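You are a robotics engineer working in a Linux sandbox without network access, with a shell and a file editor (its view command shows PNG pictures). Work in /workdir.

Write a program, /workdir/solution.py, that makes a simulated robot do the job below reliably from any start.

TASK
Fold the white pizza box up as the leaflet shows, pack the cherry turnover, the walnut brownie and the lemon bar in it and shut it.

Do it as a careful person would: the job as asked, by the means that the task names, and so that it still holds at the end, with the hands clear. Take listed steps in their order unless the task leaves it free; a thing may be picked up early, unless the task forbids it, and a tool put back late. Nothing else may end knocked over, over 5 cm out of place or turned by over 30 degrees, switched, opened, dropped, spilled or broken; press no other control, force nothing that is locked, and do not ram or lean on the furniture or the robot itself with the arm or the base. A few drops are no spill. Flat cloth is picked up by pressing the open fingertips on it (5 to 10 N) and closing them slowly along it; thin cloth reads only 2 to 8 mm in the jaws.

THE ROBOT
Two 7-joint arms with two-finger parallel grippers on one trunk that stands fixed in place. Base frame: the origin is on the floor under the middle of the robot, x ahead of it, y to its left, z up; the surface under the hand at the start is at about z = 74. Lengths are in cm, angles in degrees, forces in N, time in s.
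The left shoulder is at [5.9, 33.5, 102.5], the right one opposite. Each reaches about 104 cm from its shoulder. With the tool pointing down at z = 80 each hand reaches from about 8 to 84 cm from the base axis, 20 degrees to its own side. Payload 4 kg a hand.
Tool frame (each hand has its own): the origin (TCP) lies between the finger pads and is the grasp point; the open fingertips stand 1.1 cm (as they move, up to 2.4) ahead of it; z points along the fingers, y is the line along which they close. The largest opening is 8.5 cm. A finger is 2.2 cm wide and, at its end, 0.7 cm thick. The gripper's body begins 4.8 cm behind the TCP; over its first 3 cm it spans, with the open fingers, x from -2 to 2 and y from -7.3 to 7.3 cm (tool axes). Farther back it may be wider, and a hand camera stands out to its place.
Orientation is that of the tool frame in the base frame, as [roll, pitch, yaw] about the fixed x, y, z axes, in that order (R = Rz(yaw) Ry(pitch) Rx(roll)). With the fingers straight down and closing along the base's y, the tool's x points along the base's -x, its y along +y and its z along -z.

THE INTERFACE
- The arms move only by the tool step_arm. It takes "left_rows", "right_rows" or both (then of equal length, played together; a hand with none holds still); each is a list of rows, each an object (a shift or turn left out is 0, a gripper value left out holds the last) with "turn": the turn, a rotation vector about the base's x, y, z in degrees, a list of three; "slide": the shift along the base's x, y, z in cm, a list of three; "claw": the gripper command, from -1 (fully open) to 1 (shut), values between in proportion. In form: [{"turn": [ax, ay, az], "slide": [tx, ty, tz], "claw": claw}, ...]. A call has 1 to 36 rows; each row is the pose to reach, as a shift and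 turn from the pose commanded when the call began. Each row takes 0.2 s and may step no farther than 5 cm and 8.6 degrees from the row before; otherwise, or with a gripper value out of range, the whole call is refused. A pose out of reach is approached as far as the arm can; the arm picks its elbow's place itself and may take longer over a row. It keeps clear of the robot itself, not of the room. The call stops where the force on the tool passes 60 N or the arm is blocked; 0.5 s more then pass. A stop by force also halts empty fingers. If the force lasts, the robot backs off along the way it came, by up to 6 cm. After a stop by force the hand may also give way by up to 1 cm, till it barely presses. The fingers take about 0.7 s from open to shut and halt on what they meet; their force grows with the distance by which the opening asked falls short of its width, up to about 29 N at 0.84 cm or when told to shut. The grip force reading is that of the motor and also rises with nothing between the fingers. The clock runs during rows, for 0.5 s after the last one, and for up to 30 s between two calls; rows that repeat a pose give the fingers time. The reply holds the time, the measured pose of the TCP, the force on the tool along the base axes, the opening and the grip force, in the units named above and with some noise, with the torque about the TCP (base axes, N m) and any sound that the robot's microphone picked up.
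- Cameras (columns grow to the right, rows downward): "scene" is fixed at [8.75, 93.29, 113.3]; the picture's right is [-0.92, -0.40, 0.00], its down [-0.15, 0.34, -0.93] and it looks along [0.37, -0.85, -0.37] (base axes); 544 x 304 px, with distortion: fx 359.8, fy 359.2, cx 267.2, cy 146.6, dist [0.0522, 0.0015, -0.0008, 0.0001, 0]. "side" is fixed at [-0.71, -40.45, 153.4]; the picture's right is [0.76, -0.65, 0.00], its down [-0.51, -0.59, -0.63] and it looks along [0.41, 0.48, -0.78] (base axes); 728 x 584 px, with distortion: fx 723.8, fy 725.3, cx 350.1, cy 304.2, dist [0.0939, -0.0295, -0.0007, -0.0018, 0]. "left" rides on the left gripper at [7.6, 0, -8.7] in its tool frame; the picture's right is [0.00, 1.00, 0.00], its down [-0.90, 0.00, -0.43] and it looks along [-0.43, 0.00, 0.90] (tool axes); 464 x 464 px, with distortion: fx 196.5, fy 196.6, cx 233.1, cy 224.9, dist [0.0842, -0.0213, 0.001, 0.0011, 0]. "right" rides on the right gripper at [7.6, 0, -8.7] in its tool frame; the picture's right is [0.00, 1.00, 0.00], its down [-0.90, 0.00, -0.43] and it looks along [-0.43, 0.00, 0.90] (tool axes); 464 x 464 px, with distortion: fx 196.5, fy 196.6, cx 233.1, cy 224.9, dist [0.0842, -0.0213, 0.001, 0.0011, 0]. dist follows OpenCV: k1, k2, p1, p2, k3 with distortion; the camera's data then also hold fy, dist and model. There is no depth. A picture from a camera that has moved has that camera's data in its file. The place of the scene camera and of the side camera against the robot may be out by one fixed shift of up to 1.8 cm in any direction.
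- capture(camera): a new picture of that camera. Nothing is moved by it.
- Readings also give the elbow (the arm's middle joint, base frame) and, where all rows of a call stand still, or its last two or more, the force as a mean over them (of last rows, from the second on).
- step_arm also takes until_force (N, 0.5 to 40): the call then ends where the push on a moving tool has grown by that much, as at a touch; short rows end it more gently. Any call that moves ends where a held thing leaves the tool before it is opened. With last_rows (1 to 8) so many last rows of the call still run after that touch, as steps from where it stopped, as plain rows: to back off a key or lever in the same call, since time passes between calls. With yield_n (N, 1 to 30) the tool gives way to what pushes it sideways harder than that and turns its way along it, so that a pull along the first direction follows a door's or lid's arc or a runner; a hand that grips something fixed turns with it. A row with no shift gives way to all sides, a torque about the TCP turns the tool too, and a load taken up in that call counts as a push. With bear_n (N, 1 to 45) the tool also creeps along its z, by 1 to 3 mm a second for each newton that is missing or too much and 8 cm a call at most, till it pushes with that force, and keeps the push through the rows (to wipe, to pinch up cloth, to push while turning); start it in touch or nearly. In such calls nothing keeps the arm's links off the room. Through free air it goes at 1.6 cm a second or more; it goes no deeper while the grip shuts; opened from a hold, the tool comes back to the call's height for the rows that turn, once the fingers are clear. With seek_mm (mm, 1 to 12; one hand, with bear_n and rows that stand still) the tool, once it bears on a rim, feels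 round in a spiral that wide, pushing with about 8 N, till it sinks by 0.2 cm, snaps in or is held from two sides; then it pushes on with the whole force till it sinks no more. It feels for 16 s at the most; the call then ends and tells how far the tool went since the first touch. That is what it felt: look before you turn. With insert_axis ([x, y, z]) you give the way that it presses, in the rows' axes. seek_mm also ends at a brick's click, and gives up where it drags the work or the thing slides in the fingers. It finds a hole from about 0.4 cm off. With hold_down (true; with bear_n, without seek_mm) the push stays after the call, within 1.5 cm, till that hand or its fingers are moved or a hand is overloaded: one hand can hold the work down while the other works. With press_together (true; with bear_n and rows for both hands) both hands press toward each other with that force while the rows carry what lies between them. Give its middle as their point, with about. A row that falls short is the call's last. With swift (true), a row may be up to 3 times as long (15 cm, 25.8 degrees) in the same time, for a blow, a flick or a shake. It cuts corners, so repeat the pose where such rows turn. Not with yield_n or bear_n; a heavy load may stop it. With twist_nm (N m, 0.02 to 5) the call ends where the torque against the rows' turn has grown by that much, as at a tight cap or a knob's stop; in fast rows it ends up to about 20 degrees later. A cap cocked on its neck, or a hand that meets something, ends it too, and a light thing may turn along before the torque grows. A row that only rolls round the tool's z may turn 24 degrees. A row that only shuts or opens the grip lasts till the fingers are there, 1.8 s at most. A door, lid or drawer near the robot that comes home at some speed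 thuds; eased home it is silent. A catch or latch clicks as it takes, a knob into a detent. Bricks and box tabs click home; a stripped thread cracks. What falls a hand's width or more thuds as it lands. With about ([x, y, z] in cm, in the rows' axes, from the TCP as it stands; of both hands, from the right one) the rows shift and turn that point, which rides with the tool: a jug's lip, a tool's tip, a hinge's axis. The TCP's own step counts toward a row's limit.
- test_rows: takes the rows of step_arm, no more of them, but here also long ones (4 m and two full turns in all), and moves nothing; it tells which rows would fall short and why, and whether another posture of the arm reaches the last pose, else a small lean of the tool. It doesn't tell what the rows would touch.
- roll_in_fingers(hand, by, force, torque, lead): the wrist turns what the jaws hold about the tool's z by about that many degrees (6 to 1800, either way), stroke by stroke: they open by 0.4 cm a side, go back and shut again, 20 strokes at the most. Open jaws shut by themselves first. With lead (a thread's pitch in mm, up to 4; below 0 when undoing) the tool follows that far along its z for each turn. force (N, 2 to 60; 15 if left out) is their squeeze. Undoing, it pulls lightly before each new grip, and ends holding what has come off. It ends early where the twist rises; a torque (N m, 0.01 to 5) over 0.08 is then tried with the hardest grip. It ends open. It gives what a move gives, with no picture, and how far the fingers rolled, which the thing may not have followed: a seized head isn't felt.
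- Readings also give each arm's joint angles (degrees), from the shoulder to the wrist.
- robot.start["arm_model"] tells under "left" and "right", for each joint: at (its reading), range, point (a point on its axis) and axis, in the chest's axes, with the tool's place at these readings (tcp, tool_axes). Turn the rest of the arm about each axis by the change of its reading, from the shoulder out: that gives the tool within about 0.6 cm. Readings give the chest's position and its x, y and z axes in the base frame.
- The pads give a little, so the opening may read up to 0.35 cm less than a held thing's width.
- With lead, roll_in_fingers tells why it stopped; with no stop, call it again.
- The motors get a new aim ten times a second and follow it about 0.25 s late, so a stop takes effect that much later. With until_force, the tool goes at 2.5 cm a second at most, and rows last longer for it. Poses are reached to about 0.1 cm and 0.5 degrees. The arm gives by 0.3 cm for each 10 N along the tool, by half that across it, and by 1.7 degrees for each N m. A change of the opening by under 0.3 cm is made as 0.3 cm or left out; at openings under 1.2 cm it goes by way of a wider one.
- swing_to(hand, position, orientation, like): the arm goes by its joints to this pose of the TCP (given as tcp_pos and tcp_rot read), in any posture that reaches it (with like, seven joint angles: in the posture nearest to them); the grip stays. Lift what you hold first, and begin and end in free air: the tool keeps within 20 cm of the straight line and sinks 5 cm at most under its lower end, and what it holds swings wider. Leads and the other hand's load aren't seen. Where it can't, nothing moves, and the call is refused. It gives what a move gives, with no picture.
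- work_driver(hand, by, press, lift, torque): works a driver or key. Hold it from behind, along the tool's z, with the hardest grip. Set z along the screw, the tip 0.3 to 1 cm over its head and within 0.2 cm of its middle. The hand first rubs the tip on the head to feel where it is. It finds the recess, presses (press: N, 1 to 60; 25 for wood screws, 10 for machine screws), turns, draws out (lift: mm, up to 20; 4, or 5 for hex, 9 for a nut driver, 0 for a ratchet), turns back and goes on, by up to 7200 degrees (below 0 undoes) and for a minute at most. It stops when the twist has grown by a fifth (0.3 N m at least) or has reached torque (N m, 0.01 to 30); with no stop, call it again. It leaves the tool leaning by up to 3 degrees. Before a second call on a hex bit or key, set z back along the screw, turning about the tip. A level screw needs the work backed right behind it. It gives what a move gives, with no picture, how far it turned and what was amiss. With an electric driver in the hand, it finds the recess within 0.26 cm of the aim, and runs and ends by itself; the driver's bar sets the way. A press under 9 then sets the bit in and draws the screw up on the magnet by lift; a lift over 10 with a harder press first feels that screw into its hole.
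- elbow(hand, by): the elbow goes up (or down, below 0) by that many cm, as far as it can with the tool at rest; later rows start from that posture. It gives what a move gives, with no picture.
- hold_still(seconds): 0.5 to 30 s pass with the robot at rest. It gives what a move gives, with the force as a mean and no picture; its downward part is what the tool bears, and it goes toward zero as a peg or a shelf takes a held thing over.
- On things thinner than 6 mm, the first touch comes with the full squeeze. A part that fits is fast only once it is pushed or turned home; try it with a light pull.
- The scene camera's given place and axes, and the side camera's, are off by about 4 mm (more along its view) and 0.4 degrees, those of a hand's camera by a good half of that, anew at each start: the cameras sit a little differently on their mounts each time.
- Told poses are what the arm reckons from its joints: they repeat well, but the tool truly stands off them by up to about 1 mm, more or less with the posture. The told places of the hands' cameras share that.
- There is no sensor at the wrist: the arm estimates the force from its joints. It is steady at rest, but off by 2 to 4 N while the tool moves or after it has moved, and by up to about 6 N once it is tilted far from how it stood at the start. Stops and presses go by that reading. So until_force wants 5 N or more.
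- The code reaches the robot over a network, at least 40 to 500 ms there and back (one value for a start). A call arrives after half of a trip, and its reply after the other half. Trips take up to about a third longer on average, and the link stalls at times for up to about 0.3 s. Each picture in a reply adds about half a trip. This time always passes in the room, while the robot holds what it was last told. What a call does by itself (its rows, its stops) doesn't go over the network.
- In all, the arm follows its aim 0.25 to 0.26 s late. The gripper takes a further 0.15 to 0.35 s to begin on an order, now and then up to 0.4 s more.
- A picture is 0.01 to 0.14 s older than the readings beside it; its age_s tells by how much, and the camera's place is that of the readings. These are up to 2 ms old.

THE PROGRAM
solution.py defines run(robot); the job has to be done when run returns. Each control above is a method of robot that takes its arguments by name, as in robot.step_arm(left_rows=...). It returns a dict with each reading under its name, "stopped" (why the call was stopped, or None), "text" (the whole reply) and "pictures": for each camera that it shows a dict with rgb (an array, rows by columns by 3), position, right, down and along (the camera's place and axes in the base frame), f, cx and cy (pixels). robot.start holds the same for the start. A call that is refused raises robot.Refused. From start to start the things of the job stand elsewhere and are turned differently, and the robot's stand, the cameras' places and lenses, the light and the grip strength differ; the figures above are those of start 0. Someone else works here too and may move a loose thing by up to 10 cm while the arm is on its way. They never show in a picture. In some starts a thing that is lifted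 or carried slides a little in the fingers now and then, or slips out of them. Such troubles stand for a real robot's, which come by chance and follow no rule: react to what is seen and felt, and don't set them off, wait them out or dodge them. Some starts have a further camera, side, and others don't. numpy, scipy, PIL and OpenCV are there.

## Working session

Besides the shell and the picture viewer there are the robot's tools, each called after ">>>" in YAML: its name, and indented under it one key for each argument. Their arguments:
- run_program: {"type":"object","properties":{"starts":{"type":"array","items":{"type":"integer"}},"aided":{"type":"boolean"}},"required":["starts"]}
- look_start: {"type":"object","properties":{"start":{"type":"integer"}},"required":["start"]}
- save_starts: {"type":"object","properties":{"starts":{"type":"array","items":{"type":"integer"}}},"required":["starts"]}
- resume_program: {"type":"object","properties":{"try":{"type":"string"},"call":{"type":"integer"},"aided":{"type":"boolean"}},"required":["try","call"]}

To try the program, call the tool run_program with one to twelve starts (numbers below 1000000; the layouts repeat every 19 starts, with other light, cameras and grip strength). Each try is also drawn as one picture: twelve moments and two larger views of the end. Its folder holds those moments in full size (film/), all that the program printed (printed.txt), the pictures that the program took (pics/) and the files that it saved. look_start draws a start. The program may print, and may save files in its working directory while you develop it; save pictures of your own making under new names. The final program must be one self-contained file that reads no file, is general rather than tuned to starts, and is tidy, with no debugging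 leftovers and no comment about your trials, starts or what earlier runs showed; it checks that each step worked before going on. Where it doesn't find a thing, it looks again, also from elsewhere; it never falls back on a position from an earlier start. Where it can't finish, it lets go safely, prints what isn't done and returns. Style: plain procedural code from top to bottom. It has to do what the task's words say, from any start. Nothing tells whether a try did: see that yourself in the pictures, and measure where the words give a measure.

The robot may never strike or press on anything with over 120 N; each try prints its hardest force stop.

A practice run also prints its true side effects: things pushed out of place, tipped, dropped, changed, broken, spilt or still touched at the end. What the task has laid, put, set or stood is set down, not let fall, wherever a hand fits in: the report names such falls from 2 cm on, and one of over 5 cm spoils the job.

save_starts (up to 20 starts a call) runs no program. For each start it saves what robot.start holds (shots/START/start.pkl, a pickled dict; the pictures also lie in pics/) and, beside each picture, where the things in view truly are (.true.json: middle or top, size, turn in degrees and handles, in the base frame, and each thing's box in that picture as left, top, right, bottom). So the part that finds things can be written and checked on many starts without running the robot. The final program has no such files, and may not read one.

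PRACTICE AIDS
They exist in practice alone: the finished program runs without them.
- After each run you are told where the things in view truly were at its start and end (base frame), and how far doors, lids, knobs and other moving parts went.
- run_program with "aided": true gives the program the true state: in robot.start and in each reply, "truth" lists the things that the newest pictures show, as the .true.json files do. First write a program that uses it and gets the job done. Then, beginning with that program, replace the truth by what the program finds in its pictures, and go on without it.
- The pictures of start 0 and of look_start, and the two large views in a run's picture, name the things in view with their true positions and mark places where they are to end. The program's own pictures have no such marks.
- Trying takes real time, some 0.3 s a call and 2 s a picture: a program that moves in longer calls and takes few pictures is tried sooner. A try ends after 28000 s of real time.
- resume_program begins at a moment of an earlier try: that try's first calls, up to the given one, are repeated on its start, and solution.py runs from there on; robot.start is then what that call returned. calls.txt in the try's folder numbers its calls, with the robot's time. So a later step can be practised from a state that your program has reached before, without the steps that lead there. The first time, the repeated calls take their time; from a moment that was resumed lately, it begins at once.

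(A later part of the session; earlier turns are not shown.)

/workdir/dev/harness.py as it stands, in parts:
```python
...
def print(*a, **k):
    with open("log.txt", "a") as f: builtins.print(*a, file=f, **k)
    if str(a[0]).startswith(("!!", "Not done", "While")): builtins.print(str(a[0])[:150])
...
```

```bash
cd /workdir; cat dev/p5_*.py
```

```text
# ---------------------------------------------------------------- finding things

def take(camera):
    """A picture from rest. A hand that looks is in free air, so its aim is where it stands."""
    wait(0.5)
    if camera in OTHER and np.linalg.norm(pushed_back(camera)) > 0.25:
        S[camera] = measured(camera)
    return view_of(S["robot"].capture(camera=camera)["pictures"][camera], camera)


def likeliest(view, options):
    """Note the setting of the creases that the view bears out best; the first one where it tells nothing."""
    evidence = table_map(view, 1.0 * (~view["table"] & ~view["gripper"]) - view["table"])
    evidence[MAP_X < S["edge"] + 1] = 0
    scores = [np.sum(evidence * cover(view, box_solids(option), S["box"])) for option in options]
    S["creases"].update(options[int(np.argmax(scores)) if max(scores) > scores[0] + 6 else 0])


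def box_in(view):
    """The box's place in this view: near where it was, or wherever else it clearly fits better. None if in doubt."""
    solids = box_solids()
    place, count, share = fit(view, solids, S["box"])
    if share < 0.75:
        guess = search(view, card_evidence(view), solids, S["box"], S["box"][2] + np.arange(-45, 46, 3), 2.5)[1]
        other, other_count, other_share = fit(view, solids, guess)
        if other_count > 1.3 * count + 5:
            return other if other_count >= 70 and other_share > 0.6 else None
    return place if count >= 30 and share > 0.5 else None


def note_food(view):
    """Keep the map of the clear table up to date, as pastries may have been moved."""
    food = table_map(view, view["brown"] | (view["warmth"] > 0.25)) > 0.3
    food[(grown(cover(view, box_solids(), S["box"]), 1.5) > 0) | (MAP_X < S["edge"] + 2)[:, None]] = False
    S["clear"] = S["clear"] & (grown(food, 2.0) == 0) | (table_map(view, view["table"]) > 0.9)


def look(hand, options=({},)):
    """Find the box and the likeliest of these settings of its creases, from where the hand is or else from higher up.
    Returns the view and how far the box had moved."""
    for rise in (0, 8, 8):
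        if rise:
            play(hand, rows_along(S[hand], [(S[hand][0] + rise * Z, S[hand][1], None)], 3, 8))
        view = take(hand)
        likeliest(view, options)
        place = box_in(view)
        if place is not None:
            ends = [[0, -12, 0], [0, 28, 0]]
            moved = np.linalg.norm(placed(ends, place) - placed(ends, S["box"]), axis=1).max()
            S["box"] = place
            likeliest(view, options)
            note_food(view)
            return view, moved
    raise Failed("the box is not to be seen")


def hover(hand, point, R, width=0.0, finger=(0, 0, 0), height=10.0, options=({},)):
    """Bring the hand over a point of the box and make sure that the box is still there."""
    for _ in range(3):
        travel(hand, pose(np.r_[point[:2], height], R, width, finger), height)
        if look(hand, options)[1] < 1.5:
            return
        if S["holder"]:
            raise Failed("the box has slid from under the hand")
    raise Failed("the box does not stay in place")


def look_over(hand, y, height=18.0, options=({},), yaw=None):
    """A view from over the box's middle line; the hand stays turned as it is unless a yaw is given."""
    point = np.array([0, y, height])
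    R = tool(yaw_and_lean(hand, S[hand][1])[0] - S["box"][2] if yaw is None else yaw)
    travel(hand, pose(point, in_reach(hand, point, R), OPEN), height, alone=yaw is not None)
    return look(hand, options)[0]


def first_sight(pictures):
    views = [view_of(picture, camera) for camera, picture in pictures.items()]
    evidence = np.clip(sum(card_evidence(view) * (1 if view["camera"] in OTHER else 0.4) for view in views), -1, 1)
    overhead = {"position": [50, 0, 1000]}
    return search(overhead, evidence, box_solids(), np.array([50.0, 5.0]), np.arange(-180, 180, 3), 2.5)


def calibrate(views):
    """Fit the flat blank's place together with the way each hand's camera sits on its mount."""
    def settle(values):
        S["box"], S["mount"] = values[:3], {"left": values[3:9], "right": values[9:]}

    def residuals(values):
        settle(values)
        return np.concatenate([misses(m, values[:3]) for m in matches] + [3 * values[3:] / np.tile([0.2] * 3 + [0.25] * 3, 2)])

    values = np.r_[S["box"], np.zeros(12)]
    for reach in (1.6, 0.8, 0.5):
        settle(values)
        matches = [edges(view, box_solids(), values[:3], reach)[0] for view in views]
        values = least_squares(residuals, values, loss="soft_l1", f_scale=2.0).x
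    settle(values)


def map_table(views):
    """Note the table's near edge, and where the table is clear (or hidden only by the blank)."""
    table = sum(table_map(view, view["table"]) > 0.9 for view in views) > 0
    S["edge"] = MAP_X[np.argmax(table.sum(axis=1) > 30)]
    S["clear"] = table | (grown(cover(views[0], box_solids(), S["box"]), 1.0) > 0) | (MAP_X < S["edge"] + 1.5)[:, None]


def survey():
    """Find the blank and the clear part of the table, looking from several sides with each hand."""
    score, S["box"] = first_sight(S["robot"].start["pictures"])
    for hand in OTHER:
        park(hand)
    if score < 0.4:
        score, S["box"] = first_sight({camera: take(camera) for camera in ("left", "right", "scene")})
    views = []
    for hand, y, yaws in (("left", 10, (0, 90, 180)), ("right", -4, (-180, -90, 0))):
        for yaw, height in zip(yaws, (24, 15, 24)):
            point = np.array([0, y, height])
            travel(hand, pose(point, in_reach(hand, point, tool(yaw - S["box"][2])), OPEN), alone=True)
            view, moved = look(hand)
            if views and moved > 1.5:
                raise Failed("the blank has moved")
            views.append(view)
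        park(hand)
    calibrate(views)
    map_table(views)


def pastry_in(view, name, near=None):
    """The place of a pastry on the table in this view, or None."""
    solids = [PASTRIES[name][0]]
    dark, warm = view["light"] < 0.8, view["warmth"] > 0.25
    own = {"cherry turnover": warm & ~dark, "walnut brownie": view["brown"],
           "lemon bar": ~warm & ~dark & ~view["table"]}[name]
    own = table_map(view, own, 1.0)
    solid = table_map(view, ~view["table"] & ~view["gripper"], 1.0)
    evidence = solid * (cv2.blur(own, (5, 5)) > 0.2) - table_map(view, view["table"], 1.0)
    evidence[grown(cover(view, box_solids(), S["box"], 1.0), 0.5) > 0] = -0.5
    evidence[MAP_X < S["edge"]] = 0
    near = np.array(view["position"][:2]) if near is None else near
    score, place = search(view, evidence, solids, near, np.arange(0, 360 if name == "cherry turnover" else 180, 10), 1.0, 1.0)
    place = search(view, evidence, solids, place, place[2] + np.arange(-20, 21, 5), 1.0, 1.0)[1]
    place, count, share = fit(view, solids, place)
    colour = np.mean(own[cover(view, solids, place, 1.0) > 0])
    return place if score > 0.5 and share > 0.7 and colour > 0.35 else None


def find_pastry(name):
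    """Look over the table from one place after another."""
    for x, y in ((48, -16), (38, -24), (60, -10), (58, -30), (40, 0)):
        point = np.array([x, y, 24])
        travel("right", pose(point, in_reach("right", point, tool(0), (0, 0, 0)), OPEN, frame=(0, 0, 0)), alone=True)
        place = pastry_in(take("right"), name)
        if place is not None:
            return place
    raise Failed("the %s is not to be seen" % name)




def footprint(name, place, margin):
    """A pastry's outline on the box's floor, with a margin."""
    length, width = np.ptp(PASTRIES[name][0][:, :2], axis=0) + 2 * margin
    return cv2.boxPoints(((place[0], place[1]), (length, width), place[2]))


def food_in_box():
    """The place (in the box frame) and size of the food in the box that is not yet accounted for, or None."""
    view = look_over("right", -7.5, yaw=-90)
    steps = np.arange(-8.4, 8.41, 0.1)
    at = pixels(view, placed(np.stack(np.meshgrid(steps, steps, [1.4]), -1)[:, :, 0], S["box"]))
    warmth, light = sample(view["warmth"], at), sample(view["light"], at)
    food = np.uint8((warmth > np.percentile(warmth, 40) + 0.13) | (light < 0.45 * np.median(light)))
    food[sample(view["table"] | view["gripper"], at) > 0.1] = 0
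    for name, place in S["packed"].items():
        cv2.fillConvexPoly(food, np.int32((footprint(name, place, 0.6) - steps[0]) / 0.1), 0)
    count, patches = cv2.connectedComponents(cv2.dilate(food, np.ones((7, 7))))
    rows, columns = max((np.nonzero(food * (patches == k)) for k in range(count)), key=lambda cells: len(cells[0]))
    if len(rows) < 100:
        return None
    (x, y), size, yaw = cv2.minAreaRect(np.float32(np.c_[steps[columns], steps[rows]]))
    return np.array([x, y, yaw + 90 * (size[0] < size[1])]), np.sort(size)[::-1]
```

```bash
cd /workdir; cat dev/p6_*.py
```

```text
# ---------------------------------------------------------------- holding and moving the box

def press(hand, load):
    """Press straight down with the fingertips, which are just over the card, as hard as asked or as the arm will."""
    tare = force(hand)
    outward = unit((S[hand][0] - SHOULDER[hand]) * [1, 1, 0])
    go(hand, [(S[hand][0] - 0.5 * Z, S[hand][1], None)])
    for want in (load / 2, load, load, load):
        miss = want * Z - (force(hand) - tare)
        shift = -0.05 * miss - 0.02 * (miss[2] * outward + (miss @ outward) * Z)
        shift *= np.clip((3.0 - np.linalg.norm(pushed_back(hand))) / np.linalg.norm(shift), 0, 1)
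        go(hand, [(S[hand][0] + shift, S[hand][1], None)], step=0.4)
    S["holder"] = hand
    if force(hand)[2] - tare[2] < 0.4 * load:
        raise Failed("the %s hand bears on nothing" % hand)


def hold(hand, point, R, load):
    """Hold the box down at a point of its floor or lid."""
    R = in_reach(hand, np.r_[point, 0], R)
    hover(hand, point, R)
    lower(hand, pose(np.r_[point, 1.0], R))
    press(hand, load)


def release():
    hand, S["holder"] = S["holder"], None
    p = measured(hand)[0]
    go(hand, [(p + 0.1 * Z, S[hand][1], None), (p + Z, S[hand][1], None)], step=0.5)


def best_place(clear, reached):
    """Where the box suits a step best: these areas of its frame clear, these points in reach of an upright hand."""
    def cost(x, y):
        total = abs(x - 46) + 0.6 * abs(y - 8) + 10 * max(0, S["edge"] + 12 - x)
        for x0, x1, y0, y1 in clear:
            total += np.sum(~S["clear"][np.ix_((MAP_X > x + x0) & (MAP_X < x + x1), (MAP_Y > y + y0) & (MAP_Y < y + y1))])
        for hand, point in reached:
            distance = wrist_distance(hand, placed(np.r_[point, 32.5], (x, y, 0)))
            total += 40 * max(0, 26 - distance, distance - 71)
        return total

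    best = min(((x, y) for x in range(30, 60) for y in range(4, 34)), key=lambda place: cost(*place))
    stay = abs(S["box"][2]) < 4 and cost(*S["box"][:2]) < cost(*best) + 3
    return None if stay else np.r_[best, 0.0]


def place_box(clear, reached):
    """Slide the box by its near side to where the next step has room, if it is not there already."""
    target = best_place(clear, reached)
    if target is None:
        return
    park("left")
    point = np.array([-9.15, -2, 2.4])
    R = in_reach("right", point, tool(-90), farthest=71)
    hover("right", point, R, 4.0)
    lower("right", pose(point, R, 4.0))
    go("right", [pose(point, R)] * 4)
    if not 0.12 < opening("right") < 0.7:
        raise Failed("the near side is not between the fingers")
    start = S["box"]
    go("right", [pose(point, R, frame=start + part * (target - start)) for part in np.linspace(0, 1, 16)[1:]], step=1.0)
    S["box"] = target
    set_opening("right", 3.5)
    hover("right", point, R, 4.0)
    if np.linalg.norm(S["box"][:2] - target[:2]) > 2 or abs(S["box"][2]) > 4:
        raise Failed("the box did not come along")


# ---------------------------------------------------------------- folding

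def inner_face(R, out):
    """From the fingertips' middle to the fingers' narrow face that looks against out, in tool axes."""
    return -np.sign(out @ R[:, 0]) * FACE * X


def behind_panel(crease, out, length, angle, R, under, bite=0.0):
    """The row that has the open fingers' narrow faces behind the edge of a panel that stands at this angle."""
    cos, sin = np.cos(np.radians(angle)), np.sin(np.radians(angle))
    if angle < 90:
        off, z = length * cos + CARD * sin - bite, length * sin - CARD * cos - under
    else:
        off, z = (length - under) * cos + (CARD - bite) * sin, (length - under) * sin - (CARD - bite) * cos
    return pose(crease + off * out + (CARD + z) * Z, R, OPEN, inner_face(R, out))


def lift_edge(hand, crease, out, length, R, give):
    """Get a flat panel off the table. One finger pushes on its edge and lifts it by friction; then the hand
    swivels so that the other finger, still down at the table, takes it over, and rises with it.
    Returns whether it is felt there, its angle, the hand's sag and how far it aims into the edge."""
    along, half, lift = np.cross(Z, out), OPEN / 2 + 0.35, 0.62
    swivel, roll = 4.0, np.degrees(lift / (2 * half))

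    def finger(first):
        return inner_face(R, out) + (1 if first else -1) * np.sign(along @ R[:, 1]) * half * Y

    def at(first, gap, z, swivelled, rolled):
        point = crease + (length + gap) * out + (1 if first else -1) * half * along + z * Z
        return pose(point, rot(Z, swivelled) @ rot(out, rolled) @ rot(along, 1) @ R, OPEN, finger(first))

    lower(hand, at(True, 0.7, 0.6, swivel, 0))
    go(hand, [at(True, 0.5, -0.17, swivel, -1), at(True, -0.6, -0.17, swivel, -1)], step=0.2)
    bite = np.clip(0.6 + give - pushed_back(hand) @ out, 0.4, 1.3)
    go(hand, [at(True, -bite, -0.17, swivel, -1), at(True, -bite, 0.25, swivel, 0.4 * roll)], step=0.12, turn=1)
    sag = np.clip(0.25 - fingertip(hand, finger(True))[2], -0.3, 0.3)
    go(hand, [at(True, -bite, lift + sag, swivel, roll)], step=0.12, turn=1)
    sag = np.clip(sag + lift - fingertip(hand, finger(True))[2], -0.3, 0.4)
    bite += 0.05
    way = [at(True, -bite, lift + sag, swivel, roll), at(False, -bite, sag, -swivel, roll)]
    for z in np.arange(0.2, 0.45 * length, 0.2):
        left = np.interp(z / length, [0.15, 0.4], [1, 0])
        way.append(at(False, np.sqrt(length ** 2 - (z + lift) ** 2) - length - bite, z + sag, -swivel * left, roll * left))
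    go(hand, way[:2], step=0.15, turn=1.3)
    go(hand, way[2:])
    return pushed_back(hand) @ out > 0.4 * give, np.degrees(np.arcsin((z + lift) / length)), sag, bite


def raise_panel(hand, crease, out, length, R, top, give=0.75):
    """Lift a flat panel and bend it up to the angle top; the fingers stay on it.
    A panel that is never felt may stand part way up already, so the last attempt goes on regardless."""
    for attempt in range(4):
        if attempt:
            go(hand, [(S[hand][0] + rot(Z, S["box"][2]) @ (2.0 * out), S[hand][1], None)])
        hover(hand, crease + (length + 0.7) * out, R, OPEN, inner_face(R, out))
        felt, start, sag, bite = lift_edge(hand, crease, out, length, R, give + 0.07 * attempt)
        if felt:
            break
    way = []
    for angle in np.linspace(start + 3, top, int((top - start) / 4)):
        p, axes, _ = behind_panel(crease, out, length, angle, R, np.interp(angle, [35, 70], [0.62, 1.0]),
                                  np.interp(angle, [start, 60], [bite, 0.35]))
        way.append((p + np.interp(angle, [35, 90], [sag, 0]) * Z, axes, OPEN))
    go(hand, way)


def fold_panel(hand, name, y, length, R, top):
    """Fold a side, a wing or the flap. Card springs back to 0.6 of the angle it was kept at, so it goes to top."""
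    _, (crease_x, _), out, _ = PANELS[name]
    crease, rest = np.array([crease_x, y, 0]), 0.6 * top
    raise_panel(hand, crease, out, length, R, top)
    aim = top
    for _ in range(3):
        touch = fingertip(hand, inner_face(R, out)) - crease - CARD * Z
        angle = np.degrees(np.arctan2(touch[2], touch @ out) + np.arcsin(CARD / np.hypot(touch[2], touch @ out)))
        if angle > top - 1.5:
            break
        aim += min(top - angle, 8)
        go(hand, [behind_panel(crease, out, length, aim, R, 1.0, 0.35)], step=0.2)
    wait(25)
    go(hand, [behind_panel(crease, out, length, a, R, 1.0) for a in np.arange(top, rest - 30, -8)])
    if name.endswith("side"):
        S["creases"].update({name.replace("side", ear): -20 for ear in ("front ear", "back ear")})
    hover(hand, crease + (length + 0.7) * out, R, OPEN, inner_face(R, out), 15, [{name: a} for a in (rest, 35, 0)])
    if S["creases"][name] != rest:
        raise Failed("the %s does not stand" % name)
    release()


def fold_near_side():
    if wrist_distance("right", placed([-7, 0, 35], S["box"])) < 72:
        hold("left", (4, 0), tool(180, 15, 45), 35)
        fold_panel("right", "near side", 0, 4.82, tool(0), 148)
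    else:
        hold("right", (3, 0), tool(-180, 20, -70), 35)
        fold_panel("left", "near side", 0, 4.82, tool(0), 148)


BLANK_AREAS = [(-13.5, 15.5, -17, 34), (-10.5, 10.5, -24.5, -17)]


def fold_far_side():
    place_box(BLANK_AREAS + [(0, 23, -6, 6)], [("left", (16, 0))])
    park("left")
    hold("right", (-4, 0), tool(0, 15, -135), 35)
    fold_panel("left", "far side", 0, 4.82, tool(180), 148)


def fold_ears(hand, end, R, top):
    """Swing both ears at one end in with the shut fingers, which stand behind them like a post."""
    way_y = 1 if end == "back" else -1
    for sign, side in SIDE.items():
        corner = np.array([sign * 9.15, way_y * 9.3, 2.0])
        axes = in_reach(hand, corner + 2 * sign * X, R, farthest=72)

        def post(angle):
            turn = rot(Z, sign * way_y * angle)
            along, behind = turn @ (way_y * Y), turn @ (sign * X)
            return corner + 3.8 * along + behind * (CARD + FACE * abs(behind @ axes[:, 0]) + 1.3 * abs(behind @ axes[:, 1]))

        hover(hand, post(-42), axes)
        lower(hand, pose(post(-42), axes))
        go(hand, [pose(post(angle), axes) for angle in np.linspace(-42, top, 24)])
        wait(10)
        go(hand, [pose(post(angle), axes) for angle in np.linspace(top, 55, 9)])
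        S["creases"][side + end + " ear"] = 0.58 * top
    names = [side + end + " ear" for side in SIDE.values()]
    look_over(hand, way_y * 14, 14, [dict(zip(names, (a, b))) for a in (0.58 * top, 0) for b in (0.58 * top, 0)])
    if not all(S["creases"][name] for name in names):
        raise Failed("one of the %s ears is not folded in" % end)


def fold_back_ears():
    place_box(BLANK_AREAS + [(0, 16, -15, 15)], [("left", (-13, 12)), ("right", (11, -12))])
    park("left")
    hold("right", (0, -5), tool(-270, 20, -90), 15)
    fold_ears("left", "back", tool(270), 165)
    release()


def hold_behind_front():
    if S["holder"] != "left":
        park("right")
        hold("left", (0, 5), tool(270, 20, 90), 35)


def fold_front_ears():
    hold_behind_front()
    fold_ears("right", "front", tool(-270), 146)


def raise_front():
    """Stand the front wall up and bend its inner part over, which then springs half way back."""
    hold_behind_front()
    R = tool(-270)
    raise_panel("right", np.array([0, -9.65, 0]), -Y, 10.22, R, 88, give=0.55)
    over = [pose([0, -9.35, 4.94] + rot(X, -angle) @ [0, -CARD, 4.2], R, OPEN, inner_face(R, -Y))
            for angle in np.arange(5, 86, 5)]
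    go("right", over)
    go("right", over[::-2] + [pose([0, -16, 10.5], R, OPEN, inner_face(R, -Y))])
    hover("right", (0, -20), R, OPEN, height=14, options=[dict(front=50, rim=28, inner=10), dict(front=0, rim=0, inner=0)])
    if S["creases"]["front"] == 0:
        raise Failed("the front wall is still flat")


def lock_front():
    """Roll the inner wall down between two fingers, keep it there lightly and press its tabs into the slots."""
    def outer_finger(y, z, tilt, width=4.0):
        return pose([0, y, z], tool(0, tilt, -90), width, -width / 2 * Y)

    hold_behind_front()
    travel("right", outer_finger(-18, 3.4, 50), 16)
    go("right", [outer_finger(-9.6, 3.8, 50)], step=0.6)
    go("right", [outer_finger(-9.5, 3.0, 30), outer_finger(-9.5, 2.5, 15), outer_finger(-9.5, 2.3, 0)], step=0.4, turn=3)
    go("right", [outer_finger(-9.5, 2.1, 0, width) for width in (3.2, 2.4, 1.6) for _ in range(3)])
    go("right", [outer_finger(-9.7, 2.1, 0, 0.85)] * 6)
    release()
    S["clicks"], R = 0, tool(180, 20, 30)
    go("left", [pose([3, 4, 9], tool(270, 20, 90)), pose([7, -2, 8], tool(225, 25, 45)), pose([7, -9.2, 8], R)])
    lower("left", pose([7, -9.2, 6.3], R))
    press("left", 50)
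    release()
    go("left", [pose([7, -9.2, 9], R), pose([7, 4, 12], R)])
    set_opening("right", 4.5)
    travel("right", pose([0, -9.3, 12], tool(0), 4.5))
    locked, sprung = dict(front=90, rim=88, inner=92), dict(front=55, rim=45, inner=55)
    park("left")
    look_over("right", -6, options=[locked, sprung] if S["clicks"] else [sprung, locked])
    if S["creases"]["front"] != 90:
        raise Failed("the front wall's tabs have not caught")


BOX_AREAS = [(-13.5, 10.5, -12.5, 41)]


def fold_far_wing():
    place_box(BOX_AREAS + [(0, 22, 19, 31)], [("left", (15, 25))])
    park("left")
    hold("right", (-2.5, 24.5), tool(0, 20, -110), 35)
    fold_panel("left", "far wing", 25, 4.12, tool(180), 146)


def fold_near_wing():
    place_box(BOX_AREAS, [("left", (-14.7, 25))])
    park("left")
    hold("right", (2.5, 24.5), tool(-180, 20, -70), 35)
    fold_panel("left", "near wing", 25, 4.12, tool(0), 146)


def fold_flap():
    park("left")
    hold("right", (0, 19.5), tool(0, 15, -110), 35)
    fold_panel("left", "flap", 32.8, 3.9, tool(270), 136)
```

```bash
cd /workdir; cat dev/p7_*.py dev/p8_*.py; cat dev/harness.py dev/mk.py
```

```text
# ---------------------------------------------------------------- packing

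def grasp_at(place, near_yaw):
    """The frame in which the right hand takes a pastry: its place, with the yaw that is the nearer of the two."""
    yaw = near_yaw + (place[2] - near_yaw + 90) % 180 - 90
    return np.r_[place[:2], yaw - 180 * (yaw > 35)]


def sight_pastry(name):
    """Find a pastry on the table and bring the hand over it. Returns its grasp frame once two sightings agree."""
    place = find_pastry(name)
    for _ in range(4):
        frame = grasp_at(place, -65)
        R = in_reach("right", np.zeros(3), tool(0), frame, 72)
        travel("right", pose([0, 0, 7], R, OPEN, frame=frame), alone=True)
        seen = pastry_in(take("right"), name, place)
        place = find_pastry(name) if seen is None else seen
        if np.linalg.norm(place[:2] - frame[:2]) < 1.5:
            return grasp_at(place, frame[2])
    raise Failed("the %s does not stay in place" % name)


def close_gently(name):
    """Close the fingers only a little under the pastry's width, so that they leave no dent."""
    for width in PASTRIES[name][1] - np.array([0, 0.1, 0.2]):
        set_opening("right", width + 0.5)
        set_opening("right", width)
        S["load"] = width
        if carrying():
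            return
    raise Failed("the %s is not between the fingers" % name)


def move_pastry(name, frame, floor):
    """Take a pastry across its width, carry it low (but over the wall) and set it down in its place in the box."""
    _, width, (x, y, yaw) = PASTRIES[name]
    R = in_reach("right", np.zeros(3), tool(0), frame, 72)
    tips = 0.2 + FACE * abs(R[2, 0]) + (width / 2 + 0.7) * abs(R[2, 1])
    p, axes, _ = pose([0, 0, floor + tips], R, width, frame=frame)
    travel("right", (p + 7 * Z, axes, width + 2), 7, alone=True)
    go("right", [(p, axes, width + 2)], step=0.5, until_force=7)
    close_gently(name)

    spot = np.r_[placed([x, y, 0], S["box"])[:2], S["box"][2] + yaw]
    spots = [grasp_at(spot, frame[2]), grasp_at(spot, frame[2]) - [0, 0, 180]]
    goals = [pose([0, 0, 2 * CARD + tips], R, width, frame=option) for option in spots]
    k = int(wrist_distance("right", goals[0][0] - 31 * goals[0][1][:, 2]) > 72)
    q, turn = goals[k][0], spots[k][2] - frame[2]
    way = []
    for part in np.linspace(0, 1, 25):
        point = p + part * (q - p)
        gap = np.linalg.norm(np.maximum(np.abs(point[:2] - S["box"][:2]) - 9.8, 0))
        way.append((point + np.interp(gap, [6, 10], [6.5, 2.8]) * Z, rot(Z, part * turn) @ axes, None))
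    go("right", way[:1], step=0.5)
    go("right", way[1:])
    if not carrying():
        raise Failed("the %s has slipped out of the fingers" % name)
    go("right", [(q + Z, way[-1][1], None)], step=0.6)
    go("right", [(q + 0.05 * Z, way[-1][1], None)], step=0.2)
    S["load"] = None
    set_opening("right", width + 1.2)
    go("right", [(q + 9 * Z, way[-1][1], None)], step=1.0)


def to_be_moved(name, place, size):
    """Whether a pastry in the box lies off its place, whole in sight and with room for the fingers."""
    solid, _, spot = PASTRIES[name]
    off = np.linalg.norm(place[:2] - spot[:2]) > 1.2 or abs((place[2] - spot[2] + 90) % 180 - 90) > 20
    whole = np.all(np.abs(size - np.ptp(solid[:, :2], axis=0)) < 1.2)
    return off and whole and np.all(np.abs(place[:2]) + 5.4 * np.abs(rot(Z, place[2])[:2, 1]) < 9)


def pack(name):
    """Bring a pastry into the box, or put it straight if it has come to lie there, and see that it is in."""
    park("left")
    inside = food_in_box()
    if inside is None:
        place_box(BOX_AREAS + [(-14, 14, -15, 0)], [("right", (3.4, 3.4))])
        move_pastry(name, sight_pastry(name), 0)
    elif to_be_moved(name, *inside):
        x, y, yaw = inside[0]
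        move_pastry(name, grasp_at(np.r_[placed([x, y, 0], S["box"])[:2], S["box"][2] + yaw], -65), 2 * CARD)
    inside = food_in_box()
    if inside is None or to_be_moved(name, *inside):
        raise Failed("the %s is not in its place in the box" % name)
    S["packed"][name] = inside[0]


# ---------------------------------------------------------------- shutting

LID_STATES = [dict(back=back, lid=lid) for back, lid in ((90, 91), (90, 80), (85, 58), (60, 25), (34, 0), (0, 0))]


def on_lid(angle, along):
    """A point on the outside of the lid, which leans by angle from upright over the standing back wall."""
    return [0, 9.67, 4.95] + rot(X, angle) @ [0, CARD, along]


def pushing(point):
    """The row that has the narrow faces of the left hand's open fingers at this point, from behind the box."""
    return pose(point, tool(270), OPEN, inner_face(tool(270), Y))


def look_at_lid():
    park("left", 26)
    look_over("right", -14, 24, [{}] + LID_STATES, yaw=0)


def hold_front_wall():
    R, wall = tool(0, 45, 180), np.array([-5.6, -9.3, 3.6])
    hover("right", wall, R, 3.0, height=12)
    travel("right", pose(wall - 4 * R[:, 2], R, 3.0), 0)
    lower("right", pose(wall, R, 3.0))
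    go("right", [pose(wall, R, 0.6)] * 4)


def stand_back_wall():
    """Swing lid and back wall up by the far wing; the crease then keeps them off the table."""
    R = tool(90, 40, 90)

    def by_wing(angle, width=0.0, away=0.0):
        point = on_panel("back", np.array([8.62, 21.5, 1.74]) - away * R[:, 2], {"back": angle})
        return pose(point, rot(X, angle) @ R, width)

    hover("left", (8.6, 28), R, 3.0, height=12)
    go("left", [by_wing(0, 3.0, 5)])
    lower("left", by_wing(0, 3.0))
    go("left", [by_wing(0)] * 4)
    if not 0.12 < opening("left") < 0.7:
        raise Failed("the far wing is not between the fingers")
    go("left", [by_wing(angle) for angle in range(2, 89, 2)])
    wait(15)
    go("left", [by_wing(angle) for angle in range(85, 45, -3)])
    go("left", [by_wing(46, 3.0)] * 4 + [by_wing(46, 3.0, 8)])
    travel("left", pushing([0, 34.5, 24]), 26)
    likeliest(take("left"), [dict(back=34), dict(back=0)])
    if not S["creases"]["back"]:
        raise Failed("the lid has fallen back on the table")


def push_lid_over():
    """The left hand pushes the back wall upright and the lid over, till the wings are in and the flap is near the wall."""
    travel("left", pushing([0, 34.5, 24]), 26)
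    lower("left", pushing([0, 34.5, 9.5]))
    go("left", [behind_panel(np.array([0, 9.67, 0]), Y, 23.27, angle, tool(270), 2.5) for angle in range(30, 90, 3)], step=1.5)
    go("left", [pushing(on_lid(angle, 15.8)) for angle in range(3, 49, 3)])
    set_opening("right", 2.5)
    p, axes = S["right"]
    go("right", [(p - 4 * axes[:, 2], axes, None), (p - 4 * axes[:, 2] + [0, -10, 6], axes, None)])
    go("left", [pushing(on_lid(angle, np.interp(angle, [60, 72], [15.8, 7]))) for angle in np.arange(51, 72.1, 1.5)], step=1.0)
    wait(5)
    S["creases"].update(back=88, lid=73)


def tuck_flap():
    """The right hand takes the lid over, one finger on it and one before the flap. With the left hand as a stop
    behind the box, it bends the flap in behind the front wall and presses the lid home."""
    def corner(angle, width, tilt, away=0.0, shift=0.0):
        R = tool(0, tilt, -90)
        return pose(on_lid(angle, 15.3) + shift * Y - away * R[:, 2], R, width, width / 2 * Y)

    travel("right", corner(72, 8, 19, 5), 18)
    look("right")
    lower("right", corner(73, 8, 20))
    go("left", [pushing(on_lid(72, 7) + 1.5 * Z), pushing([0, 11.5, 8.5])], step=1.0)
    lower("left", pushing([0, 11.5, 3]))
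    go("left", [pushing([0, 9.7, 3])], step=0.3)
    go("right", [corner(73, width, 20) for width in np.linspace(8, 3.5, 10)] + [corner(73, 3.5, 20)] * 2)
    shift = 0.0
    for _ in range(3):
        span = fingertip("left", inner_face(tool(270), Y))[1] - fingertip("right", -opening("right") / 2 * Y)[1]
        if span < 17.9:
            break
        shift += min(span - 17.75, 0.6)
        go("right", [corner(73, 3.5, 20, shift=shift)], step=0.2)
    go("right", [corner(angle, 3.5, angle - 53, shift=shift) for angle in range(74, 82)], until_force=15)
    go("right", [corner(81, 3.5 + 4.5 * part, 28 * (1 - part), shift=shift * (1 - part)) for part in np.linspace(0, 1, 10)])
    go("right", [corner(90, 8, 0)], step=0.3, until_force=15)
    go("right", [corner(93, 8, 0)], step=0.3)
    wait(10)
    go("right", [corner(90, 8, 0, 2)], step=0.3)
    go("left", [pushing([0, 12, 3]), pushing([0, 14, 14])], step=1.5)
    S["creases"].update(LID_STATES[0])


def shut_lid():
    """Go on from wherever the lid stands, and see that it stays down once it is let go."""
    look_at_lid()
    if S["creases"]["back"] < 70:
        place_box(BOX_AREAS + [(0, 16, 0, 33)], [("right", (0, -9))])
        hold_front_wall()
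    if S["creases"]["back"] < 20:
        stand_back_wall()
    if S["creases"]["lid"] < 85:
        push_lid_over()
        tuck_flap()
    wait(10)
    look_at_lid()
    if S["creases"]["lid"] < 85:
        raise Failed("the lid does not stay down")


# ---------------------------------------------------------------- the job

def let_go():
    """Set down what is carried, take both hands off the box and bring them back to their own sides."""
    if carrying():
        p, R = S["right"]
        play("right", rows_along((p, R), [(p - (fingertip("right")[2] - 0.5) * Z, R, None)], 0.4, 8)[:36], until_force=6)
    S["load"] = None
    if S["holder"]:
        release()
    for hand in OTHER:
        set_opening(hand, min(opening(hand) + 2, OPEN))
        p, R = S[hand]
        play(hand, rows_along((p, R), [(p - 5 * R[:, 2], R, None)], 1.0, 8))
    for hand in OTHER:
        park(hand, 26)


STEPS = [
    ("finding the blank", survey),
    ("folding the near side", fold_near_side),
    ("folding the far side", fold_far_side),
    ("folding the back ears", fold_back_ears),
    ("folding the front ears", fold_front_ears),
    ("raising the front wall", raise_front),
    ("locking the front wall", lock_front),
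    ("folding the far wing", fold_far_wing),
    ("folding the near wing", fold_near_wing),
    ("folding the flap", fold_flap),
    ("packing the cherry turnover", lambda: pack("cherry turnover")),
    ("packing the walnut brownie", lambda: pack("walnut brownie")),
    ("packing the lemon bar", lambda: pack("lemon bar")),
    ("shutting the lid", shut_lid),
]


def succeeds(robot, title, step):
    try:
        step()
    except (Failed, robot.Refused) as trouble:
        print("While %s: %s." % (title, trouble))
        return False
    return True


def run(robot):
    S.update(robot=robot, reply=robot.start, mount={}, creases=dict.fromkeys(PANELS, 0), packed={}, holder=None,
             load=None, clicks=0, edge=0, clear=np.zeros((len(MAP_X), len(MAP_Y)), bool))
    for hand in OTHER:
        S[hand] = measured(hand)
    for k, (title, step) in enumerate(STEPS):
        for _ in range(4):
            if succeeds(robot, title, step):
                break
            succeeds(robot, "letting go", let_go)
        else:
            print("Not done: " + ", ".join(title for title, _ in STEPS[k:]) + ".")
            return
    print("The box is folded, packed and shut.")


# ======== dev harness ========
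import pickle, base64, zlib, traceback, sys
np.set_printoptions(precision=2, suppress=True, linewidth=200)
TRUTH = {}
import builtins
def print(*a, **k):
    with open("log.txt", "a") as f: builtins.print(*a, file=f, **k)
    if str(a[0]).startswith(("!!", "Not done", "While")): builtins.print(str(a[0])[:150])
class Proxy:
    def __init__(self, robot): self.r = robot; self.start = robot.start; self.Refused = robot.Refused
    def __getattr__(self, name):
        f = getattr(self.r, name)
        def call(**kw):
            r = f(**kw)
            if name == "capture":
                TRUTH["fresh"] = set()
                for t in r.get("truth") or []:
                    n = t["name"].replace("white pizza box ", ""); TRUTH[n] = t; TRUTH["fresh"].add(n)
            for line in r.get("text", "").split("\n"):
                if "heard" in line or "out of reach" in line: print("   >> t=%d" % r["time_s"], line[:170])
            if r.get("stopped"): print("   >> t=%d STOP" % r["time_s"], r["stopped"][:110], "L", r["left_force"], "R", r["right_force"])
            return r
        return call
_take = take
def take(camera):
    v = _take(camera); TRUTH["n"] = TRUTH.get("n", 0) + 1
    pickle.dump(dict(position=v["position"], camera=camera, truth={n: TRUTH[n] for n in TRUTH["fresh"]}, **{n: S.get(n) for n in ("box", "creases", "mount", "edge")}), open("view%03d.pkl" % TRUTH["n"], "wb"))
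    return v
def angles():
    return " ".join("%s=%.0f" % ("".join(w[0] for w in n.split()).upper(), TRUTH[n]["now"]) for n in sorted(TRUTH["fresh"]) if abs(TRUTH[n].get("now", 0)) > 1.5)
def box_error(place):
    if "white pizza box" not in TRUTH["fresh"]: return "?"
    b = TRUTH["white pizza box"]; yaw = b["yaw"]
    if "lid" in TRUTH["fresh"] and abs(TRUTH["lid"]["now"]) < 2 and abs(TRUTH.get("back wall", {"now": 0})["now"]) < 2:
        d = np.subtract(TRUTH["lid"]["centre"], b["centre"]); yaw = np.degrees(np.arctan2(-d[0], d[1]))
    return str(place - np.r_[b["centre"][:2], yaw]) + (" tilt %s" % b["tilt"] if b["tilt"] else "")
_fit = fit
def fit(view, solids, place):
    r = _fit(view, solids, place); TRUTH.setdefault("fits", []).append("%d/%.2f" % (r[1], r[2])); return r
_look = look
def look(hand, options=({},)):
    TRUTH["fits"] = []
    try: r = _look(hand, options)
    except Failed: print("   look failed", TRUTH["fits"]); raise
    print("   look %s t=%d" % (hand[0], S["reply"]["time_s"]), S["box"], "err", box_error(S["box"]), "moved %.1f" % r[1], ",".join(TRUTH["fits"]), angles()); return r
_calibrate = calibrate
def calibrate(views):
    _calibrate(views); print("   calibrated err", box_error(S["box"]), S["mount"])
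_press = press
def press(hand, load):
    _press(hand, load); print("   press", hand[0], force(hand), pushed_back(hand), fingertip(hand))
_lift_edge = lift_edge
def lift_edge(hand, crease, out, *a):
    r = _lift_edge(hand, crease, out, *a); print("   lift", np.array(r), "held %.2f" % (pushed_back(hand) @ out)); return r
_best_place = best_place
def best_place(*a):
    r = _best_place(*a); print("   place", r, "edge", S["edge"]); return r
_pastry_in = pastry_in
def pastry_in(view, name, near=None):
    TRUTH["fits"] = []; r = _pastry_in(view, name, near); t = TRUTH.get(name) if name in TRUTH["fresh"] else None
    print("   see", name, r, "true", t and (t["centre"], t["yaw"], t["tilt"]), TRUTH["fits"]); return r
_food_in_box = food_in_box
def food_in_box():
    r = _food_in_box(); print("   inside", r, [(n[:1], TRUTH[n]["centre"], TRUTH[n]["yaw"], TRUTH[n]["tilt"]) for n in PASTRIES if n in TRUTH["fresh"] and n not in S["packed"]]); return r
_carrying = carrying
def carrying():
    r = _carrying()
    if S["load"]: print("   grip %.2f reads %.2f %.1f N" % (S["load"], opening("right"), S["reply"]["right_finger_force"]), r)
    return r
def peek(cam="side"):
    if cam not in S["robot"].start.get("pictures", {cam: 0}) and RESUME is None: cam = "scene"
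    S["robot"].capture(camera=cam); b = TRUTH.get("white pizza box")
    print("   peek t=%d" % S["reply"]["time_s"], b and b["centre"], b and b["yaw"], angles(), [(n[:1], TRUTH[n]["centre"], TRUTH[n]["tilt"]) for n in PASTRIES if n in TRUTH["fresh"] and b and np.hypot(*np.subtract(TRUTH[n]["centre"], b["centre"])[:2]) < 12])
def run(robot):
    S.update(robot=Proxy(robot), reply=robot.start, mount={}, creases=dict.fromkeys(PANELS, 0), packed={}, holder=None, load=None, clicks=0, edge=0, clear=np.zeros((len(MAP_X), len(MAP_Y)), bool))
    if "left_tcp_pos" not in robot.start: wait(0.5)
    for hand in OTHER: S[hand] = measured(hand)
    first = 0
    if RESUME:
        state = pickle.loads(zlib.decompress(base64.b64decode(RESUME))); first = state.pop("k"); S.update(state)
    for k, (title, step) in list(enumerate(STEPS))[first:LAST + 1]:
        wait(0.5)
        print("== %d %s t=%.1f" % (k, title, S["reply"]["time_s"]))
        pickle.dump({"k": k, "time": S["reply"]["time_s"], **{n: v for n, v in S.items() if n not in ("robot", "reply")}}, open("ck%02d.pkl" % k, "wb"))
        for _ in range(TRIES):
            try:
                step(); break
            except Failed as trouble:
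                print("!! While %s: %s. t=%d" % (title, trouble, S["reply"]["time_s"]), [f.name for f in traceback.extract_tb(sys.exc_info()[2])][1:]); peek()
                if TRIES > 1: succeeds(robot, "letting go", let_go)
        else:
            print("Not done"); return
    EXTRA()
    wait(20); peek()
def EXTRA(): pass
#!/usr/bin/env python3
"""mk.py final | mk.py dev [last] [tries] | mk.py resume RUN K [last] [tries]   (+ dev/extra.py if it exists)"""
import sys,glob,pickle,base64,zlib,os
src="".join(open(f).read() for f in sorted(glob.glob('/workdir/dev/p[0-9]_*.py')))
a=sys.argv[1:]
if a[0]!='final':
    res=None
    if a[0]=='resume':
        n,_,st_=a[1].partition(':'); d=glob.glob('/workdir/runs/%03d_start%s'%(int(n),st_ or '*'))[0]; f=glob.glob(d+'/**/ck%02d.pkl'%int(a[2]),recursive=True)[0]
        st=pickle.load(open(f,'rb')); t=st.pop('time'); res=base64.b64encode(zlib.compress(pickle.dumps(st))).decode()
        calls=[l.split() for l in open(d+'/calls.txt') if l[0].isdigit()]
        c=min((l for l in calls if l[3]=='hold_still'),key=lambda l:abs(float(l[1])-t)); print('resume',os.path.basename(d),'call',c[0],c[1],t); a=a[2:]
    src+=open('/workdir/dev/harness.py').read()+"RESUME=%r\nLAST=%s\nTRIES=%s\n"%(res,a[1] if len(a)>1 else 99,a[2] if len(a)>2 else 1)
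    if os.path.exists('/workdir/dev/extra.py'): src+=open('/workdir/dev/extra.py').read()
open('/workdir/solution.py','w').write(src); compile(src,'s','exec')
```

```bash
cd /workdir; ls runs | tail -15; cat runs/034_start10/log.txt | head -40; echo; cat runs/034_start18/log.txt | head -40; ls runs/034_start10; python3 -c "
import pickle
s=pickle.load(open('shots/0/start.pkl','rb'))
import pprint; pprint.pprint(s['arm_model'])
print([k for k in s])
"
```

```text
029_start16
030_start16
031_start16
032_start1
032_start16
032_start2
033_start2
034_start0
034_start1
034_start10
034_start13
034_start16
034_start18
034_start4
034_start7
== 0 finding the blank t=1.1
   look l t=10 [48.93 23.57 19.4 ] err [ 0.03  0.07 -0.34] moved 0.7 200/0.82 
   >> t=13 left hand out of reach, approached as far as the arm can: row 11 (row 11: joint 6, 7 at its end (1 is at the shoulder); short by 0.5 cm and 5.0 degrees)
!! While finding the blank: the left hand could not go on (out of reach). t=13 ['survey', 'travel', 'go']
   peek t=13 [48.9, 23.5, 74.1] 20.0  []
   >> t=16 left hand out of reach, approached as far as the arm can: row 3 (row 3: joint 6, 7 at its end (1 is at the shoulder); short by 1.0 cm and 0.0 degrees)
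   >> t=20 left hand out of reach, approached as far as the arm can: row 1 (row 1: joint 6, 7 at its end (1 is at the shoulder); short by 1.1 cm and 0.0 degrees)
While letting go: the left hand could not go on (out of reach).
   look l t=29 [48.98 23.56 19.45] err [ 0.08  0.06 -0.28] moved 0.7 200/0.82 
   >> t=32 left hand out of reach, approached as far as the arm can: row 11 (row 11: joint 6, 7 at its end (1 is at the shoulder); short by 0.5 cm and 5.0 degrees)
!! While finding the blank: the left hand could not go on (out of reach). t=32 ['survey', 'travel', 'go']
   peek t=32 [48.9, 23.5, 74.1] 20.0  []
   >> t=35 left hand out of reach, approached as far as the arm can: row 3 (row 3: joint 6, 7 at its end (1 is at the shoulder); short by 1.0 cm and 0.0 degrees)
   >> t=39 left hand out of reach, approached as far as the arm can: row 1 (row 1: joint 6, 7 at its end (1 is at the shoulder); short by 1.1 cm and 0.0 degrees)
While letting go: the left hand could not go on (out of reach).
   look l t=48 [49.01 23.57 19.45] err [ 0.11  0.07 -0.28] moved 0.7 198/0.81 
   >> t=51 left hand out of reach, approached as far as the arm can: row 11 (row 11: joint 6, 7 at its end (1 is at the shoulder); short by 0.5 cm and 5.0 degrees)
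!! While finding the blank: the left hand could not go on (out of reach). t=51 ['survey', 'travel', 'go']
   peek t=51 [48.9, 23.5, 74.1] 20.0  []
   >> t=54 left hand out of reach, approached as far as the arm can: row 4 (row 4: joint 6, 7 at its end (1 is at the shoulder); short by 0.9 cm and 0.0 degrees)
   >> t=58 left hand out of reach, approached as far as the arm can: row 1 (row 1: joint 6, 7 at its end (1 is at the shoulder); short by 1.0 cm and 0.0 degrees)
While letting go: the left hand could not go on (out of reach).
Not done

== 0 finding the blank t=1.1
   look l t=11 [ 52.56  14.68 -24.34] err [-0.04 -0.32 -0.38] moved 0.5 221/0.94 
   look l t=16 [ 52.8   14.9  -23.98] err [ 0.2  -0.1  -0.02] moved 0.4 125/0.77 
   look l t=21 [ 52.6   15.33 -24.06] err [-0.    0.33 -0.09] moved 0.5 240/0.99 
   >> t=26 right hand out of reach, approached as far as the arm can: row 6 (row 6: joint 6, 7 at its end (1 is at the shoulder); short by 0.7 cm and 4.0 degrees)
!! While finding the blank: the right hand could not go on (out of reach). t=26 ['survey', 'travel', 'go']
   peek t=26 [52.6, 15.0, 74.1] -24.0  []
   >> t=32 right hand out of reach, approached as far as the arm can: row 2 (row 2: joint 6, 7 at its end (1 is at the shoulder); short by 1.1 cm and 0.0 degrees)
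   look l t=44 [ 52.57  14.66 -24.32] err [-0.03 -0.34 -0.35] moved 0.5 220/0.94 
   look l t=49 [ 52.83  14.95 -24.48] err [ 0.23 -0.05 -0.52] moved 0.4 134/0.82 
   look l t=54 [ 52.57  15.29 -24.06] err [-0.03  0.29 -0.09] moved 0.6 241/1.00 
   >> t=58 right hand out of reach, approached as far as the arm can: row 3 (row 3: joint 6, 7 at its end (1 is at the shoulder); short by 1.3 cm and 6.0 degrees)
!! While finding the blank: the right hand could not go on (out of reach). t=58 ['survey', 'travel', 'go']
   peek t=58 [52.6, 15.0, 74.1] -24.0  []
   >> t=64 right hand out of reach, approached as far as the arm can: row 2 (row 2: joint 6, 7 at its end (1 is at the shoulder); short by 1.1 cm and 0.0 degrees)
   look l t=76 [ 52.59  14.71 -24.33] err [-0.01 -0.29 -0.37] moved 0.5 222/0.95 
   look l t=81 [ 52.84  14.89 -24.02] err [ 0.24 -0.11 -0.05] moved 0.3 128/0.79 
   look l t=86 [ 52.61  15.33 -24.06] err [ 0.01  0.33 -0.1 ] moved 0.5 237/0.98 
   >> t=90 right hand out of reach, approached as far as the arm can: row 2 (row 2: joint 6, 7 at its end (1 is at the shoulder); short by 1.2 cm and 5.0 degrees)
!! While finding the blank: the right hand could not go on (out of reach). t=90 ['survey', 'travel', 'go']
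   peek t=90 [52.6, 15.0, 74.1] -24.0  []
   >> t=95 right hand out of reach, approached as far as the arm can: row 2 (row 2: joint 6, 7 at its end (1 is at the shoulder); short by 1.1 cm and 0.0 degrees)
   >> t=98 right hand out of reach, approached as far as the arm can: row 2 (row 2: joint 6, 7 at its end (1 is at the shoulder); short by 0.4 cm and 0.0 degrees)
While letting go: the right hand could not go on (out of reach).
Not done
calls.txt
ck00.pkl
film
film.png
log.txt
pics
printed.txt
solution.py
view001.pkl
view002.pkl
view003.pkl
{'left': {'at': [-7.78, 26.98, -37.31, 82.66, 16.53, 75.8, 149.44],
          'axis': [[0.0, 0.0, -1.0],
                   [-0.1353, 0.9908, 0.0],
                   [0.4496, 0.0614, 0.8911],
                   [0.4276, 0.8611, -0.275],
                   [0.8353, -0.4927, -0.2441],
                   [0.5082, 0.8612, 0.0009],
                   [0.0016, 0.0001, -1.0]],
          'point': [[6.0, 33.0, -12.84],
                    [5.93, 33.53, 0.0],
                    [15.3, 35.46, 18.75],
                    [24.48, 36.2, 37.67],
                    [41.62, 25.38, 32.76],
                    [50.46, 20.15, 30.17],
                    [50.48, 20.13, 13.43]],
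          'range': [[-175.0, 175.0],
                    [-126.0, 126.0],
                    [-175.0, 175.0],
                    [2.0, 145.0],
                    [-175.0, 175.0],
                    [-117.0, 117.0],
                    [-175.0, 175.0]],
          'slides': [False, False, False, False, False, False, False],
          'tcp': [50.5, 20.13, -0.78],
          'tool_axes': [[-1.0, -0.0002, -0.0016],
                        [-0.0002, 1.0, 0.0001],
                        [0.0016, 0.0001, -1.0]]},
 'right': {'at': [-22.6, 31.42, -57.23, 88.0, 27.01, 75.38, 142.31],
           'axis': [[0.0, 0.0, 1.0],
                    [0.3843, 0.9232, 0.0],
                    [-0.4813, 0.2004, -0.8534],
                    [-0.4544, 0.7755, 0.4384],
                    [-0.7659, -0.5914, 0.2523],
                    [-0.6114, 0.7913, -0.0012],
                    [-0.0008, 0.0009, 1.0]],
           'point': [[6.0, -33.0, -12.84],
                     [5.79, -33.5, 0.0],
                     [15.67, -38.3, 17.95],
                     [25.51, -42.02, 36.19],
                     [41.18, -29.2, 31.21],
                     [49.29, -22.92, 28.53],
                     [49.29, -22.92, 11.79]],
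           'range': [[-175.0, 175.0],
                     [-126.0, 126.0],
                     [-175.0, 175.0],
                     [2.0, 145.0],
                     [-175.0, 175.0],
                     [-117.0, 117.0],
                     [-175.0, 175.0]],
           'slides': [False, False, False, False, False, False, False],
           'tcp': [49.3, -22.93, -2.42],
           'tool_axes': [[-1.0, -0.0001, -0.0008],
                         [-0.0001, 1.0, -0.0009],
                         [0.0008, -0.0009, -1.0]]}}
['stopped', 'text', 'time_s', 'left_tcp_pos', 'left_tcp_rot', 'left_force', 'left_wrist_torque', 'left_gripper_width', 'left_finger_force', 'left_joint angles', 'left_elbow', 'right_tcp_pos', 'right_tcp_rot', 'right_force', 'right_wrist_torque', 'right_gripper_width', 'right_finger_force', 'right_joint angles', 'right_elbow', 'chest position', 'chest axes', 'pictures', 'arm_model']
```

```bash
cd /workdir; cat runs/034_start10/calls.txt | cut -c1-220 | head -40; cat runs/034_start18/calls.txt | cut -c1-220 | head -40; cat dev/util.py
```

```text
1 1.1 s hold_still
2 4.9 s step_arm
3 6.7 s step_arm
4 9.4 s step_arm
5 10.5 s hold_still
6 10.6 s capture
7 13.8 s step_arm
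8 13.9 s capture
9 15.4 s step_arm
10 16.6 s step_arm
11 18.0 s step_arm
12 19.6 s step_arm
13 20.4 s step_arm
14 23.8 s step_arm
15 25.2 s step_arm
16 28.1 s step_arm
17 29.2 s hold_still
18 29.3 s capture
19 32.4 s step_arm
20 32.5 s capture
21 34.0 s step_arm
22 35.2 s step_arm
23 36.7 s step_arm
24 38.3 s step_arm
25 39.1 s step_arm
26 42.6 s step_arm
27 44.0 s step_arm
28 47.0 s step_arm
29 48.2 s hold_still
30 48.3 s capture
31 51.5 s step_arm
32 51.6 s capture
33 53.1 s step_arm
34 54.5 s step_arm
35 56.0 s step_arm
36 57.6 s step_arm
37 58.4 s step_arm
1 1.1 s hold_still
2 5.1 s step_arm
3 7.3 s step_arm
4 10.5 s step_arm
5 11.6 s hold_still
6 11.6 s capture
7 15.2 s step_arm
8 16.3 s hold_still
9 16.4 s capture
10 20.0 s step_arm
11 21.1 s hold_still
12 21.1 s capture
13 24.5 s step_arm
14 26.6 s step_arm
15 26.7 s capture
16 28.1 s step_arm
17 29.7 s step_arm
18 31.3 s step_arm
19 32.3 s step_arm
20 33.5 s step_arm
21 34.8 s step_arm
22 36.7 s step_arm
23 37.9 s step_arm
24 43.5 s step_arm
25 44.6 s hold_still
26 44.6 s capture
27 48.3 s step_arm
28 49.4 s hold_still
29 49.4 s capture
30 53.0 s step_arm
31 54.1 s hold_still
32 54.2 s capture
33 57.6 s step_arm
34 58.7 s step_arm
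35 58.8 s capture
36 60.3 s step_arm
37 61.8 s step_arm
38 63.2 s step_arm
39 64.2 s step_arm
40 65.4 s step_arm
import cv2,numpy as np,glob,pickle,json,sys
def montage(files,out,cols=3,scale=1.0,labels=True):
    ims=[]
    for f in files:
        im=cv2.imread(f) if isinstance(f,str) else f
        im=cv2.resize(im,None,fx=scale,fy=scale,interpolation=cv2.INTER_CUBIC if scale>1 else cv2.INTER_AREA)
        if labels and isinstance(f,str): cv2.putText(im,f.split('/')[-1][:-4],(4,16),0,0.55,(0,0,255),2)
        ims.append(im)
    H=max(i.shape[0] for i in ims);W=max(i.shape[1] for i in ims)
    ims=[cv2.copyMakeBorder(i,0,H-i.shape[0],0,W-i.shape[1],0) for i in ims]
    while len(ims)%cols: ims.append(ims[0]*0)
    cv2.imwrite(out,np.vstack([np.hstack(ims[i:i+cols]) for i in range(0,len(ims),cols)]))
def project(pic,P):
    P=np.asarray(P,float); d=P-np.asarray(pic['position'])
    z=d@np.asarray(pic['along']); x=d@np.asarray(pic['right'])/z; y=d@np.asarray(pic['down'])/z
    k1,k2,p1,p2,k3=pic['dist']; r2=x*x+y*y; g=1+k1*r2+k2*r2*r2+k3*r2**3
    u=x*g+2*p1*x*y+p2*(r2+2*x*x); v=y*g+p1*(r2+2*y*y)+2*p2*x*y
    uv=np.stack([pic['f']*u+pic['cx'],pic['fy']*v+pic['cy']],-1)
    uv[(z<=0)|(r2>2.6)]=-1e4
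    return uv
def ortho(pic,c,yaw,xr,yr,res,z):
    a=np.radians(yaw); xs=np.arange(xr[0],xr[1],res); ys=np.arange(yr[0],yr[1],res)
    X,Y=np.meshgrid(xs,ys,indexing='ij')
    P=np.stack([c[0]+X*np.cos(a)-Y*np.sin(a),c[1]+X*np.sin(a)+Y*np.cos(a),X*0+z],-1)
    uv=project(pic,P).astype(np.float32)
    return cv2.remap(pic['rgb'][...,::-1].copy(),uv[...,0],uv[...,1],cv2.INTER_CUBIC)
def loadpic(png):
    p=json.load(open(png[:-4]+'.json')); p['rgb']=cv2.imread(png)[...,::-1].copy(); return p
```

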